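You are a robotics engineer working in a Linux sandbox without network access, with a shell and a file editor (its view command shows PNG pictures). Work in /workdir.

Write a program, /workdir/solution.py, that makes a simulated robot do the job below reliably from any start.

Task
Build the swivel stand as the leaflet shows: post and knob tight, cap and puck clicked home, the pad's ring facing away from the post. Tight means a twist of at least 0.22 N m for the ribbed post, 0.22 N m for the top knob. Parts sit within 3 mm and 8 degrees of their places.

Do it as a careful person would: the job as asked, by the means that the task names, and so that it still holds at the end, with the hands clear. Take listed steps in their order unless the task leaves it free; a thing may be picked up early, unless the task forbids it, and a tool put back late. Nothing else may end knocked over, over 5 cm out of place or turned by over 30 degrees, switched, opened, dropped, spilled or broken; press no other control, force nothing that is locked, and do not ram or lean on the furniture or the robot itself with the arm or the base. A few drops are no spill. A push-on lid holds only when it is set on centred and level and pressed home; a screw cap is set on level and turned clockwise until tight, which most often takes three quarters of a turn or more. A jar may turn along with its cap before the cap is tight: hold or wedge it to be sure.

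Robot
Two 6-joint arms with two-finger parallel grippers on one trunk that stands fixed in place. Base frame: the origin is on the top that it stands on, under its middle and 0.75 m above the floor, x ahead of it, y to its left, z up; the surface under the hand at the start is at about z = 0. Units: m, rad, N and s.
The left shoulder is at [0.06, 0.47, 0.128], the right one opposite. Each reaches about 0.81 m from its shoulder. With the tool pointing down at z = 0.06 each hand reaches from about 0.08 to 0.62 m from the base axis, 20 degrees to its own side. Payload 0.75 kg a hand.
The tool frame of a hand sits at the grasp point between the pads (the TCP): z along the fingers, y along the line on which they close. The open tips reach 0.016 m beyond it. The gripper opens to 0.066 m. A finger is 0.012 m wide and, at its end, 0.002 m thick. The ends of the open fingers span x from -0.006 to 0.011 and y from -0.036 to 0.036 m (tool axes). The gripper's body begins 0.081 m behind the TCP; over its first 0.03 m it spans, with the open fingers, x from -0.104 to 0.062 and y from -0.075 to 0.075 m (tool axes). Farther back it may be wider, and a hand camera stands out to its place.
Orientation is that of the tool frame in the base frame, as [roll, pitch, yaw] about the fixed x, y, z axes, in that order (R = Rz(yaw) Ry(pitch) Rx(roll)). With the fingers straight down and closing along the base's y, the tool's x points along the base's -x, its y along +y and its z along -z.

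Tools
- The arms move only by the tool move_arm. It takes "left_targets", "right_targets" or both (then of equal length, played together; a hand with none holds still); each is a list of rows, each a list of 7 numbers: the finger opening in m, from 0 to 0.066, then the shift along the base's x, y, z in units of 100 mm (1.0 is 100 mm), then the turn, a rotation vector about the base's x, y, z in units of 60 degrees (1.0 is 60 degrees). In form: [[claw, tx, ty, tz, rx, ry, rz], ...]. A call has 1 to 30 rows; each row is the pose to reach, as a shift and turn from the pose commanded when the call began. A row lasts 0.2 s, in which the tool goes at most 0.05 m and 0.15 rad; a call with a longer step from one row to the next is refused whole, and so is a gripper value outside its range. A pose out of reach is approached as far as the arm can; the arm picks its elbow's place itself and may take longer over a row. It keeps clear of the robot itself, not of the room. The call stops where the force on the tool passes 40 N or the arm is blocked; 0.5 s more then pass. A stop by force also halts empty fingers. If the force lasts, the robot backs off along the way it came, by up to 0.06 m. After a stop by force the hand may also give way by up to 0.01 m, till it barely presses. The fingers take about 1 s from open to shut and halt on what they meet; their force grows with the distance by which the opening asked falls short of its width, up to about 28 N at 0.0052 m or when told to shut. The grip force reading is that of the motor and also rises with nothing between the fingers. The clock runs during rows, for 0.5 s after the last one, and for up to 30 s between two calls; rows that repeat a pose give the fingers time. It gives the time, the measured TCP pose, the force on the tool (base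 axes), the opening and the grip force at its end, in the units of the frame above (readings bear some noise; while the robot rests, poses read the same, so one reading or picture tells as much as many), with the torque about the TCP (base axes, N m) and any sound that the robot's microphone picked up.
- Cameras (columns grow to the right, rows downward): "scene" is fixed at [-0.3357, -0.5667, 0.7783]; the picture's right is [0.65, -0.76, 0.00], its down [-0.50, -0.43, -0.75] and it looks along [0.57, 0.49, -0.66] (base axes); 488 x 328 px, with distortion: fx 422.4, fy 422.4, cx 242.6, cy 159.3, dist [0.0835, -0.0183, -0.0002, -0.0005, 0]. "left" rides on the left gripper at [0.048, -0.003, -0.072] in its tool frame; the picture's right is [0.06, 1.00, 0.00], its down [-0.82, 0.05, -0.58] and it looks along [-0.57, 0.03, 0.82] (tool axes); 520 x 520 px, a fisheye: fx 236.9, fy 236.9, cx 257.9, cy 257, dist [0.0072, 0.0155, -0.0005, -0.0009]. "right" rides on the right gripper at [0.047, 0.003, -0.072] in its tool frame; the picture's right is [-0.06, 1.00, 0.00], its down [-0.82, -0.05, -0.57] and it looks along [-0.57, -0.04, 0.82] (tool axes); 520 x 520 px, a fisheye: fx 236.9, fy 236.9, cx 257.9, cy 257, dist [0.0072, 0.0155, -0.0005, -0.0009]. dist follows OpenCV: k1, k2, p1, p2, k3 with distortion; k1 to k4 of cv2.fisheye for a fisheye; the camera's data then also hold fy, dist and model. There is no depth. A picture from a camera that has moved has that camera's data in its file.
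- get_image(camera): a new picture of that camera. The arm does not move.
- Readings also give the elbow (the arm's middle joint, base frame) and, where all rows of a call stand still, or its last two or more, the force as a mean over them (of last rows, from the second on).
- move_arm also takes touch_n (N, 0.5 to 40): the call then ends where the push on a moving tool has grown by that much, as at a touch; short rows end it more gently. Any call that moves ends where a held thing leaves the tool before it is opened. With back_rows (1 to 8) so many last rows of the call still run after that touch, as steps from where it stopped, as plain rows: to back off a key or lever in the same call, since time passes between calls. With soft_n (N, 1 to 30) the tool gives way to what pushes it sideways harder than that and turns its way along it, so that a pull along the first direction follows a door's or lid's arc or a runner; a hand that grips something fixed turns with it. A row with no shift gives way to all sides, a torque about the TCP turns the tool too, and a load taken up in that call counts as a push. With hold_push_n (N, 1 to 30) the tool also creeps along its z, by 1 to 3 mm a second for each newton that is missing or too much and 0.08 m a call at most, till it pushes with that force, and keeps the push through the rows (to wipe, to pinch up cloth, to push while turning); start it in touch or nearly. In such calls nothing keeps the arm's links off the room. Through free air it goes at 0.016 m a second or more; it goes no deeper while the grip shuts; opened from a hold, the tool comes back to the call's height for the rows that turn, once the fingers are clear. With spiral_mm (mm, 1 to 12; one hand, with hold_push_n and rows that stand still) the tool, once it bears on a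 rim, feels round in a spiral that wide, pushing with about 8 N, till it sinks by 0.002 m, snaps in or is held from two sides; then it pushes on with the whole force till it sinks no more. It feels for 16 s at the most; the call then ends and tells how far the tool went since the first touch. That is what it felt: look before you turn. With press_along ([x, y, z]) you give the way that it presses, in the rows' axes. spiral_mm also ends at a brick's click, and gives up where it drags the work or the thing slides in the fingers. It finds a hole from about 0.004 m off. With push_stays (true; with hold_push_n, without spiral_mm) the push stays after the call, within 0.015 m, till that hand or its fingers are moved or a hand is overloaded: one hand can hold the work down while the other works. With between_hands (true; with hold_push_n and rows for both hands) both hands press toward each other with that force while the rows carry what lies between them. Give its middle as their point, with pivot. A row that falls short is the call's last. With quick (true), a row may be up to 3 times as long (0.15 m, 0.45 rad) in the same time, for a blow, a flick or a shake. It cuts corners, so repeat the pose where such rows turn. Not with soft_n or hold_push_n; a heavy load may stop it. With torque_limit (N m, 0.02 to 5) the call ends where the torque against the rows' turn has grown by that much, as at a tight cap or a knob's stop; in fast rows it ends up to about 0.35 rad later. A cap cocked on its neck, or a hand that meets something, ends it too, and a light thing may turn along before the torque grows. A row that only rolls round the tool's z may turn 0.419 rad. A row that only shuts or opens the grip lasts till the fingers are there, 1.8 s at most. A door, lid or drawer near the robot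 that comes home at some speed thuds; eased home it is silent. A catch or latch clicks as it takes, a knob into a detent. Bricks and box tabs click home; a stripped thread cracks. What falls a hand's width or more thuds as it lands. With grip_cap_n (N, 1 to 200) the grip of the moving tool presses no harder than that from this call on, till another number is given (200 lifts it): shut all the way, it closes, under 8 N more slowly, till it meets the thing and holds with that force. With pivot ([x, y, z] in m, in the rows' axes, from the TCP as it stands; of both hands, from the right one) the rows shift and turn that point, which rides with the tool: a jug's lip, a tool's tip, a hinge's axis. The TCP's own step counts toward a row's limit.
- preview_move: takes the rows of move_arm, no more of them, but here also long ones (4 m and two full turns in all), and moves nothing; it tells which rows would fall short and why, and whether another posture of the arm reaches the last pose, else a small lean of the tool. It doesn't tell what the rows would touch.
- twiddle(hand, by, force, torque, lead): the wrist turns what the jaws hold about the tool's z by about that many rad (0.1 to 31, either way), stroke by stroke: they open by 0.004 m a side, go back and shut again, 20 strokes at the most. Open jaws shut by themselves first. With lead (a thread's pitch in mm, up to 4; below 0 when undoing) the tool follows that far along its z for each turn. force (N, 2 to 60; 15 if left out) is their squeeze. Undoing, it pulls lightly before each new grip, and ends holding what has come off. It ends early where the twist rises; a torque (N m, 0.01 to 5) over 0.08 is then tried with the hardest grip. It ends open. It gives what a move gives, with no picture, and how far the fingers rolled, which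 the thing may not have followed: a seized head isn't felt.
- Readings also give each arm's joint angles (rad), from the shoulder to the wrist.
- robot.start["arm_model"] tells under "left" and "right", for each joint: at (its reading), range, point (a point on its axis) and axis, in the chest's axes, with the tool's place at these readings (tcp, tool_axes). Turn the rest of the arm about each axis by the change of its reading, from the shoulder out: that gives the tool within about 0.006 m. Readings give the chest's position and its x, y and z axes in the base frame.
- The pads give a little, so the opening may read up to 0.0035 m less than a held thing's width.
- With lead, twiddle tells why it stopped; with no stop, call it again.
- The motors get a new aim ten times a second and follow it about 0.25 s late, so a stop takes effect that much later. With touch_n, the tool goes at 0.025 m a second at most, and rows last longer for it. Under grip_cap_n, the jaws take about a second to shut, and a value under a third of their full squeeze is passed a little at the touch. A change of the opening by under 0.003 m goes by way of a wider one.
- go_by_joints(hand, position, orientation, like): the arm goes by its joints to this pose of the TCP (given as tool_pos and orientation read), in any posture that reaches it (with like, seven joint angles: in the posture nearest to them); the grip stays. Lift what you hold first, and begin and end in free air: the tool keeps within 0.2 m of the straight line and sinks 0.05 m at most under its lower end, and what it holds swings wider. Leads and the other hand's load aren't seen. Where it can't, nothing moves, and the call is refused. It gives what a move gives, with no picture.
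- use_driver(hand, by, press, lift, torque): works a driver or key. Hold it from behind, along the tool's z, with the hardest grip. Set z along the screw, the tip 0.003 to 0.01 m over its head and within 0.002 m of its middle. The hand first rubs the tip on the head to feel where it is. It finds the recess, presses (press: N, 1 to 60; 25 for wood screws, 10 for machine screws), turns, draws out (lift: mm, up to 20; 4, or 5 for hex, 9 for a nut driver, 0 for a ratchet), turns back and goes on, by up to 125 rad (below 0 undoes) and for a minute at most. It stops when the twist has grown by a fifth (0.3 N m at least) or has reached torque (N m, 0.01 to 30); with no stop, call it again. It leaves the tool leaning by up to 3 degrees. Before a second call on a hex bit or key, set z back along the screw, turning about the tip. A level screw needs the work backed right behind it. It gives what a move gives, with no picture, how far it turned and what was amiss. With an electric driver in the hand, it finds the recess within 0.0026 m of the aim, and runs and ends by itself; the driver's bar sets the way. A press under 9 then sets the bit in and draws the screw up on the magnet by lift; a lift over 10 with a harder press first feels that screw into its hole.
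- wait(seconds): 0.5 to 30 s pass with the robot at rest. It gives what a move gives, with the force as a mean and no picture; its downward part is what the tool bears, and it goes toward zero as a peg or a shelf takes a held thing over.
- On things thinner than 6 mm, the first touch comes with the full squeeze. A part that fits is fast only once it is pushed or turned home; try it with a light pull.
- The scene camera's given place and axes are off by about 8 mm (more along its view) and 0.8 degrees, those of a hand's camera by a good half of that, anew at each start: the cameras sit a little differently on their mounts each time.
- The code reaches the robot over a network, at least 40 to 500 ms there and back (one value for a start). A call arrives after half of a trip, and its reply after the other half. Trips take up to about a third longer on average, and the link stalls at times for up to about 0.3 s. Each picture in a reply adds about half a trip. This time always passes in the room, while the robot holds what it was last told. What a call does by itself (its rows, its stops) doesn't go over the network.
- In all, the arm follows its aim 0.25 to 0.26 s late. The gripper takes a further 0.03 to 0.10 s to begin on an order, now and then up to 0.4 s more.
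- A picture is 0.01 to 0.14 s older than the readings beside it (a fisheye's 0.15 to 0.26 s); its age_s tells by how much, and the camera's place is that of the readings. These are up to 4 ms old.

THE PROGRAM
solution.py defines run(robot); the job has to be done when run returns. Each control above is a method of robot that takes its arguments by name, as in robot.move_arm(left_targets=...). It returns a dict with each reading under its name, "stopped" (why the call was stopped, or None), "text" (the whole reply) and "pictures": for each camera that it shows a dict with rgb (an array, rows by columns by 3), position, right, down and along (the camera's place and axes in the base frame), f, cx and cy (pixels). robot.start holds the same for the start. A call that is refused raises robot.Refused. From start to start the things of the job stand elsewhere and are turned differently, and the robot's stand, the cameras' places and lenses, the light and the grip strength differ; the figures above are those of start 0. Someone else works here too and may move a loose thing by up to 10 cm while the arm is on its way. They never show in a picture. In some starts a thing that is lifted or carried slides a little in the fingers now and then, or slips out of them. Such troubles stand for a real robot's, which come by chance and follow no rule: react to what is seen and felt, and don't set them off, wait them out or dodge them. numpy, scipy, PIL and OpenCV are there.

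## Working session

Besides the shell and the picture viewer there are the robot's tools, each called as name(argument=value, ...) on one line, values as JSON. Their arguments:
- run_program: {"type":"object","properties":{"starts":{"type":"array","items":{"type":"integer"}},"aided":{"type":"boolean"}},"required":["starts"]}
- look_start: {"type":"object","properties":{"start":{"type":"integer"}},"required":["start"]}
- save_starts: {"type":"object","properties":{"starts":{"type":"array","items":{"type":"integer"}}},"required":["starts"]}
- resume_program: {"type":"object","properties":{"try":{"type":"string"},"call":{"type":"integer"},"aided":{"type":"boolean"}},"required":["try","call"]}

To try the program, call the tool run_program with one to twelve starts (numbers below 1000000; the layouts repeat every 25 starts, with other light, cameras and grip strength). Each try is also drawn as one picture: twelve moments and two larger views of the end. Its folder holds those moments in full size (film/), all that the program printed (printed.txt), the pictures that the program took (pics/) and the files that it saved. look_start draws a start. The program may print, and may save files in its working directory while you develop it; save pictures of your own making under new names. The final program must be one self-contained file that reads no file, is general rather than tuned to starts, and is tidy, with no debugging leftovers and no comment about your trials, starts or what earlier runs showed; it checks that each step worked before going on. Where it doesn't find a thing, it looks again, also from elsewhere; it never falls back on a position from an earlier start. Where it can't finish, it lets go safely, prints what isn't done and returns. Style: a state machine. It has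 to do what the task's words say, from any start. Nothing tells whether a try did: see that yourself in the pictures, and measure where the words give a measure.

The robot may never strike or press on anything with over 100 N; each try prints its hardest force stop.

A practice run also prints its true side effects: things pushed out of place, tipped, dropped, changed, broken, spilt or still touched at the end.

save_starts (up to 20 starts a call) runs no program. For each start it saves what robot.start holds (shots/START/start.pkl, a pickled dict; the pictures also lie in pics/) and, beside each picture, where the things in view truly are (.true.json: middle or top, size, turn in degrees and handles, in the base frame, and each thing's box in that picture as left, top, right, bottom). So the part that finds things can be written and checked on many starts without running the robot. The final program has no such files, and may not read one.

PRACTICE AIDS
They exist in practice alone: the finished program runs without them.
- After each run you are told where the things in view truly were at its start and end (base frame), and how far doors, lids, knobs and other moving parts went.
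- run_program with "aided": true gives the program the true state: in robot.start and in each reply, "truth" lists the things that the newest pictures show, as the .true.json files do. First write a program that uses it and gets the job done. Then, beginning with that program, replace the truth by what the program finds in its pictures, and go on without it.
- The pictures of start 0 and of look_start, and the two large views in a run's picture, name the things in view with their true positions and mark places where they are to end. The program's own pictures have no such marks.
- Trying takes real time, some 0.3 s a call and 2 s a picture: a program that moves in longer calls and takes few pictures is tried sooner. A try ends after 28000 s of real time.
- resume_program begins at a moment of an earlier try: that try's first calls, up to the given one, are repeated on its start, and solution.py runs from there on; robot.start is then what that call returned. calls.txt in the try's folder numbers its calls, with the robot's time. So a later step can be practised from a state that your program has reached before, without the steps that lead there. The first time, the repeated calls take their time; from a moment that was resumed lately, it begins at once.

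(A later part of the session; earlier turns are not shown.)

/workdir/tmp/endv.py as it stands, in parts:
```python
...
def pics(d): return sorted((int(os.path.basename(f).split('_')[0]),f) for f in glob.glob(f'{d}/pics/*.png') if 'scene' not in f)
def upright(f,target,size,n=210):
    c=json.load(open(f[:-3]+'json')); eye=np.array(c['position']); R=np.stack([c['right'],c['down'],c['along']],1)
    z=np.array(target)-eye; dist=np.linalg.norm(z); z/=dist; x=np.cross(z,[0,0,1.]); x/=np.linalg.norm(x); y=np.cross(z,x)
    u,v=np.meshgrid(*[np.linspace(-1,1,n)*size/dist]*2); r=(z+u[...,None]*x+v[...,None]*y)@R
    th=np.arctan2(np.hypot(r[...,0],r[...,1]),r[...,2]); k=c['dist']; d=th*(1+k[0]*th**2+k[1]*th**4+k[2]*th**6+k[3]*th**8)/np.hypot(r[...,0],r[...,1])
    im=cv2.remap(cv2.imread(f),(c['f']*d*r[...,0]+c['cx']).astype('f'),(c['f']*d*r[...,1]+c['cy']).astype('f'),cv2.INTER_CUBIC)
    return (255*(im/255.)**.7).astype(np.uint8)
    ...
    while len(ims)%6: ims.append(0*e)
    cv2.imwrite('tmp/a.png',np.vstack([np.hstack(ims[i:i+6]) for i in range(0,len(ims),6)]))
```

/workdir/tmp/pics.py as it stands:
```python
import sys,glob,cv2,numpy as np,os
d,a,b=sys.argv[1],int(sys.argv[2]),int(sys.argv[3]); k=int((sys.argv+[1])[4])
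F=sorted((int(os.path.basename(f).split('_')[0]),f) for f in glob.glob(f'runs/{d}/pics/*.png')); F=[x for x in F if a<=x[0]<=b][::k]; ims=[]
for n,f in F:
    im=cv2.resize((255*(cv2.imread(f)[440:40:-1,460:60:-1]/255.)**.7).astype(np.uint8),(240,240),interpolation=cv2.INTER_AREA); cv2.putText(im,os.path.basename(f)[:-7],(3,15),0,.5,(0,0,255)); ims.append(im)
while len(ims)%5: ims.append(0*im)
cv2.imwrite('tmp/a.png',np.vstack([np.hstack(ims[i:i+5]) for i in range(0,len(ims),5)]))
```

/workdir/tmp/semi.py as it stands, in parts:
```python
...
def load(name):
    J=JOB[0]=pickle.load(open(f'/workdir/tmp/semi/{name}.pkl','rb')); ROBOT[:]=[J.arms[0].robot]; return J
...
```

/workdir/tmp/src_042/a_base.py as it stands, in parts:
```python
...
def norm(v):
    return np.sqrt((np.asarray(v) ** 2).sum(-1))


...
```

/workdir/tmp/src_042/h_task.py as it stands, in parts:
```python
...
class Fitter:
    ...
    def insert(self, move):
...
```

View /workdir/tmp/s42.png

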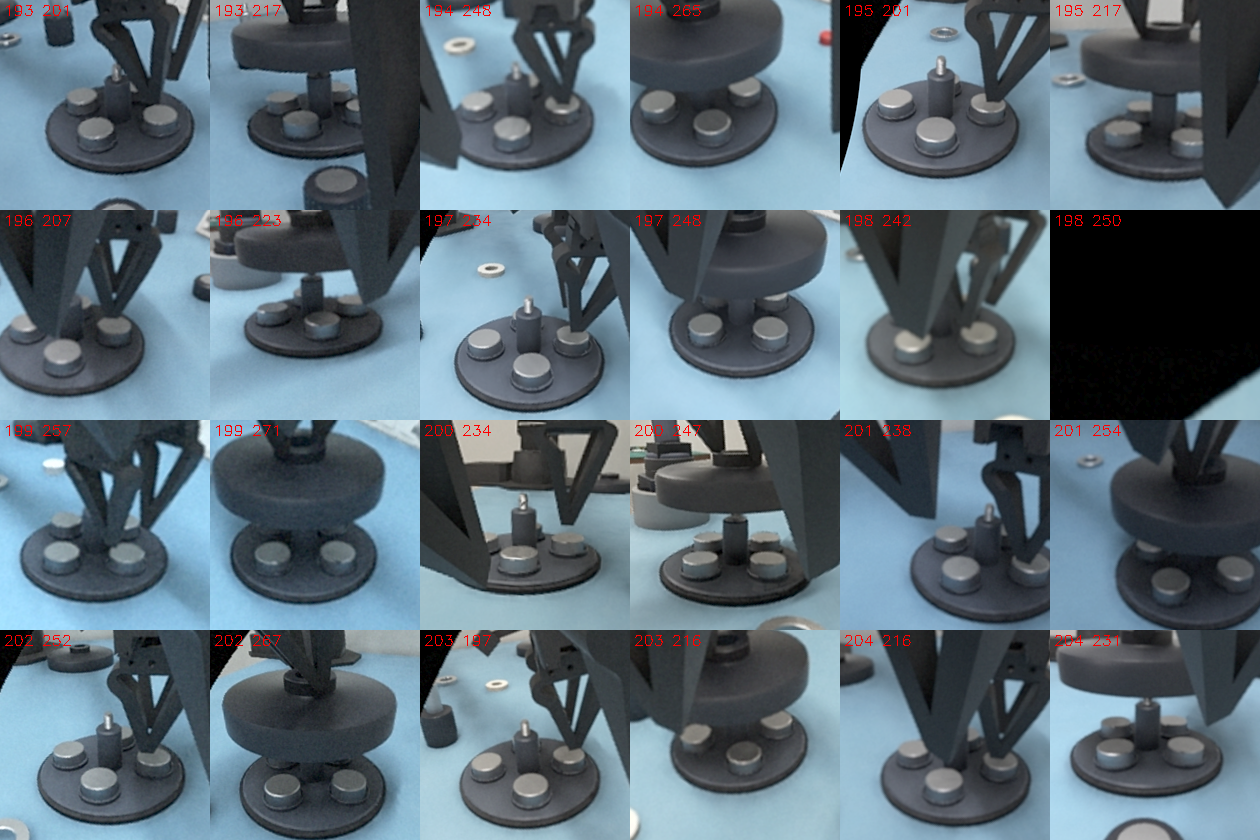

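View /workdir/tmp/s43.png

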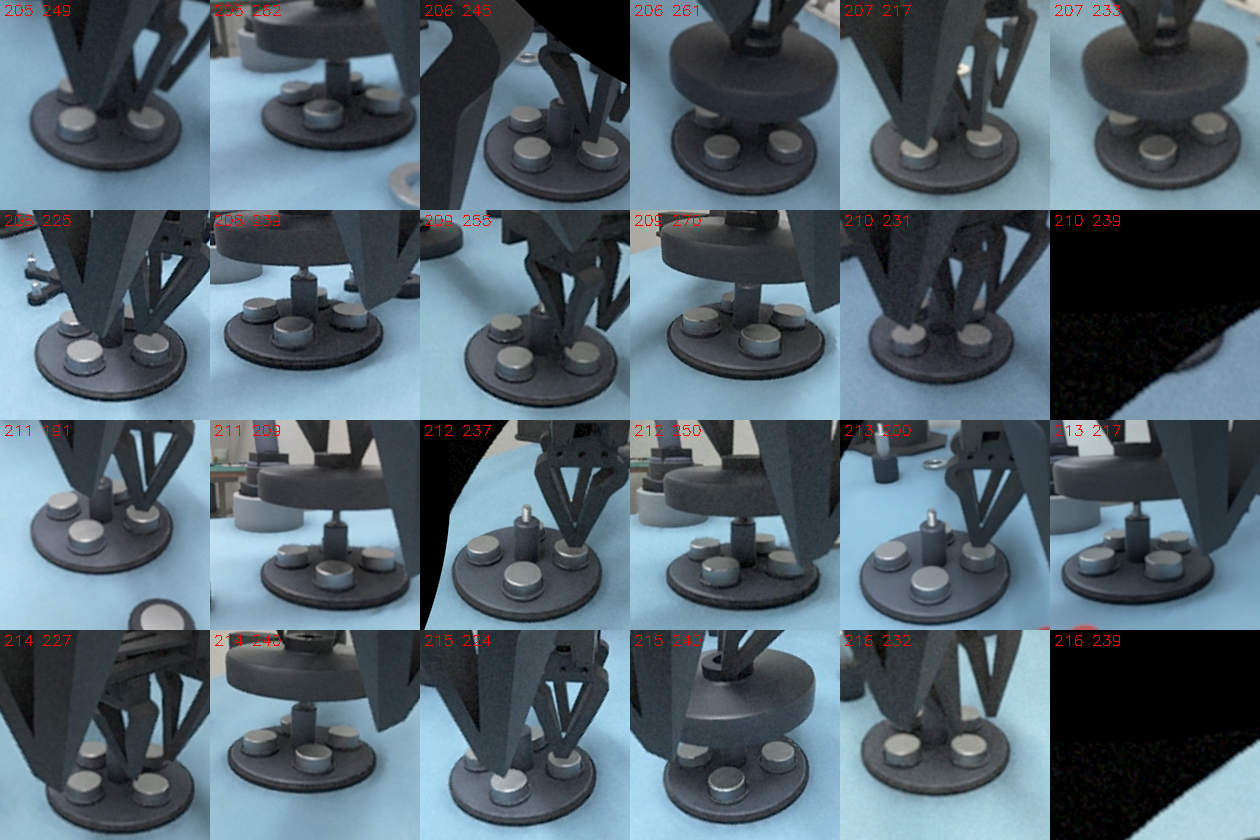

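```bash
cd /workdir; export OPENBLAS_NUM_THREADS=1
python tmp/pics.py 042_start200 770 800; cp tmp/a.png tmp/c1.png; python tmp/pics.py 043_start211 92 122; cp tmp/a.png tmp/c2.png
cat > tmp/y1.py <<'E'
import sys; sys.path.insert(0,'/workdir/tmp'); sys.argv.append('x')
from endv import *
ims=[]
for d,a,end,z,size in [('042_start198',255,(0.178,0.012),.025,.09),('043_start210',243,(0.204,-0.01),.025,.09),('043_start216',243,(0.206,-0.009),.025,.09),('043_start207',740,(0.202,-0.006),.08,.09)]:
    P=pics('runs/'+d); C=[json.load(open(f[:-3]+'json')) for n,f in P]; E=np.array([c['position'] for c in C])
    pairs=[i for i in range(1,len(P)) if P[i][0]==P[i-1][0]+1 and P[i][1][-7]!=P[i-1][1][-7] and P[i][0]>a]
    for j in pairs[:3]:
        i=max((j,j-1),key=lambda i:np.linalg.norm(E[i,:2]-end))
        im=upright(P[i][1],(*end,z),size,200); cv2.putText(im,f'{d[-3:]} {P[i][0]}',(3,15),0,.5,(0,0,255)); ims.append(im)
g=np.vstack([np.hstack(ims[i:i+6]) for i in range(0,len(ims),6)])
cv2.imwrite('tmp/a.png',np.vstack([g,cv2.imread('tmp/c1.png')[:480],cv2.imread('tmp/c2.png')[:480]]))
E
python tmp/y1.py
```

```text
(no output)
```

View /workdir/tmp/a.png

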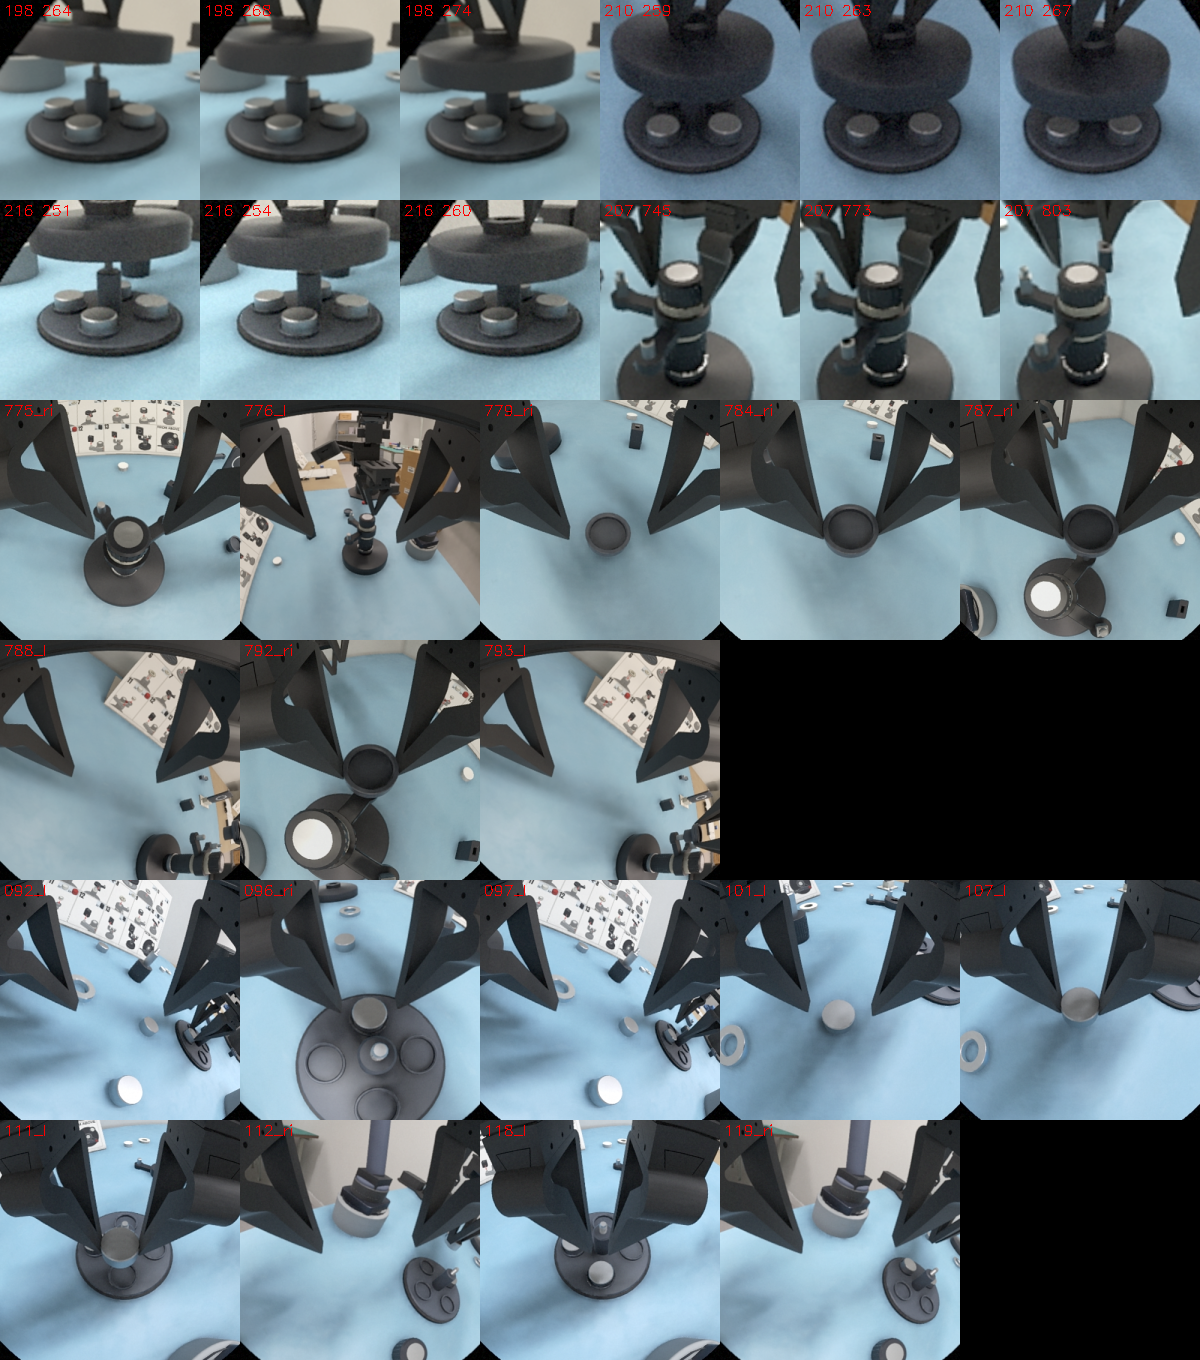

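```bash
cd /workdir; export OPENBLAS_NUM_THREADS=1
cat > tmp/y2.py <<'E'
import glob,cv2,numpy as np,os
F=sorted((int(os.path.basename(f).split('_')[0]),f) for f in glob.glob('runs/042_start200/pics/*right.png')); F=[x for x in F if x[0]>792]; ims=[]
for n,f in F:
    im=cv2.resize((255*(cv2.imread(f)[440:40:-1,460:60:-1]/255.)**.7).astype(np.uint8),(180,180),interpolation=cv2.INTER_AREA); cv2.putText(im,str(n),(3,15),0,.5,(0,0,255)); ims.append(im)
while len(ims)%7: ims.append(0*im)
cv2.imwrite('tmp/a.png',np.vstack([np.hstack(ims[i:i+7]) for i in range(0,len(ims),7)]))
E
python tmp/y2.py; cat runs/04[23]_start*/printed.txt | grep Setback | cut -c1-70 | sort | uniq -c; grep -l "cap has shifted" runs/04[23]_start*/printed.txt | wc -l; cat runs/04[23]_start*/printed.txt | grep -o "twist of [0-9.]*" | sort | sed -n '1p;$p'; cat runs/04[23]_start*/printed.txt | grep -c "stand is built"; cmp solution.py runs/043_start216/solution.py && cmp solution.py runs/042_start193/solution.py && echo "same file"
```

```text
     10 Setback: the cap has shifted in the fingers.
      3 Setback: the cover is not where it was.
      1 Setback: the fingers missed the glide.
      1 Setback: the glide is not where it was.
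      1 Setback: the left arm stopped in row 9 (left hand): the held thing lef
      1 Setback: the pad sticks on its way down.
      3 Setback: the plate is not where it was.
      1 Setback: the right arm stopped in row 16 (right hand): the held thing 
      1 Setback: the slug has shifted in the fingers.
      1 Setback: the slug is not where it was.
      1 Setback: the socket sticks on its way down.
      1 Setback: the stand has moved.
6
twist of 0.33
twist of 0.81
24
same file
```

View /workdir/tmp/a.png

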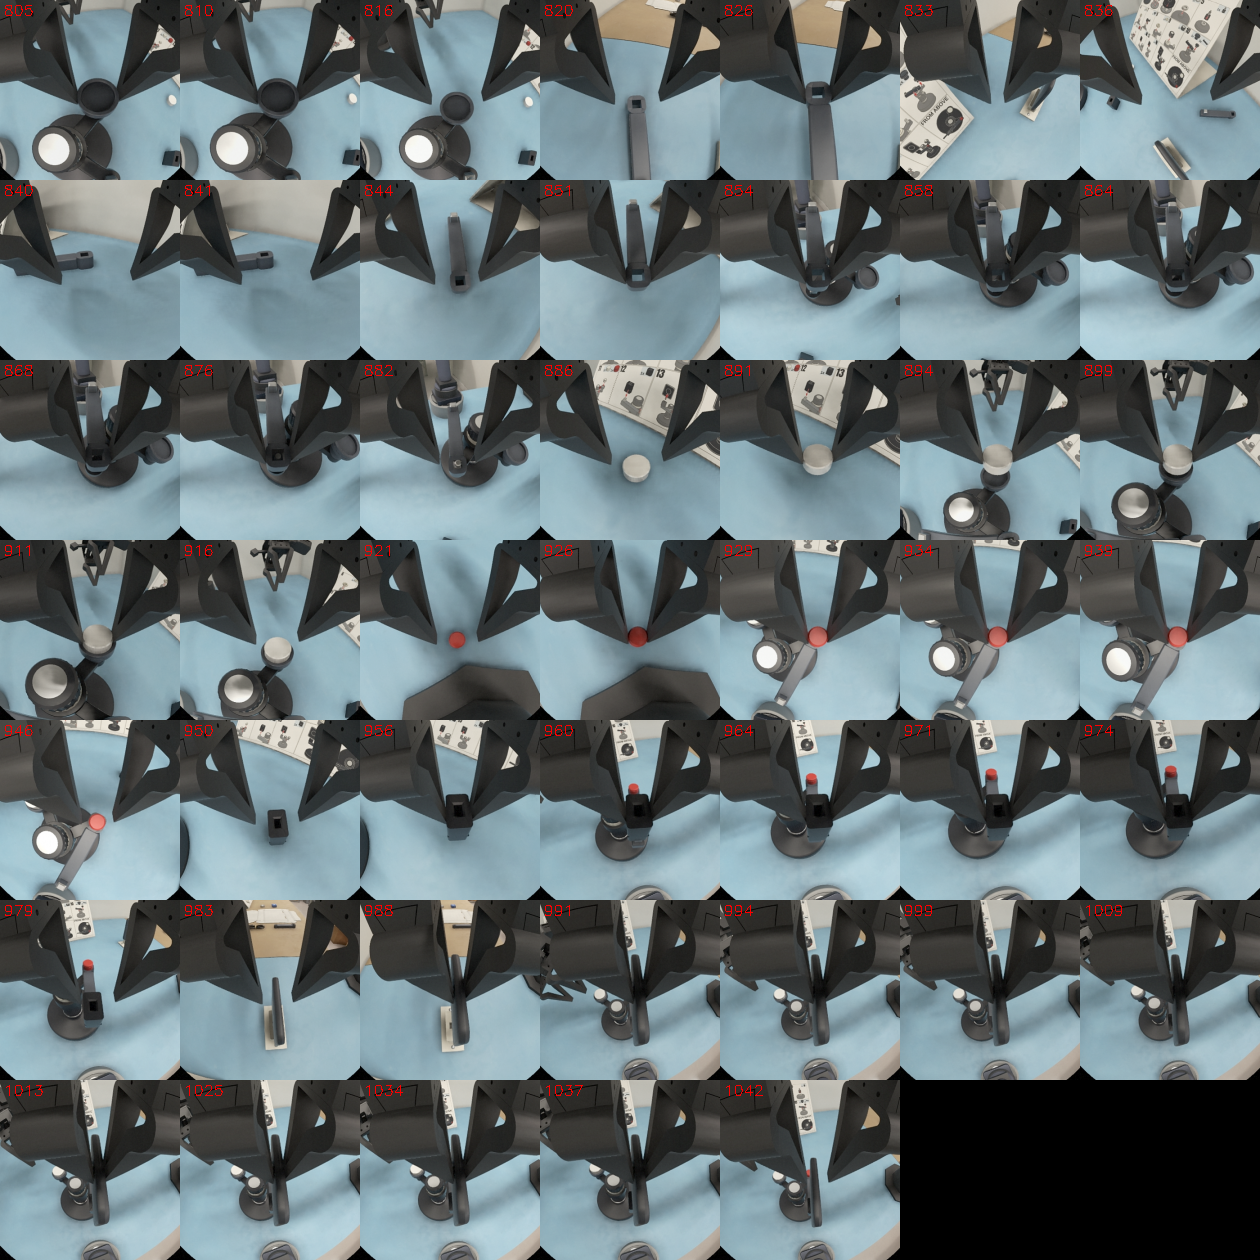

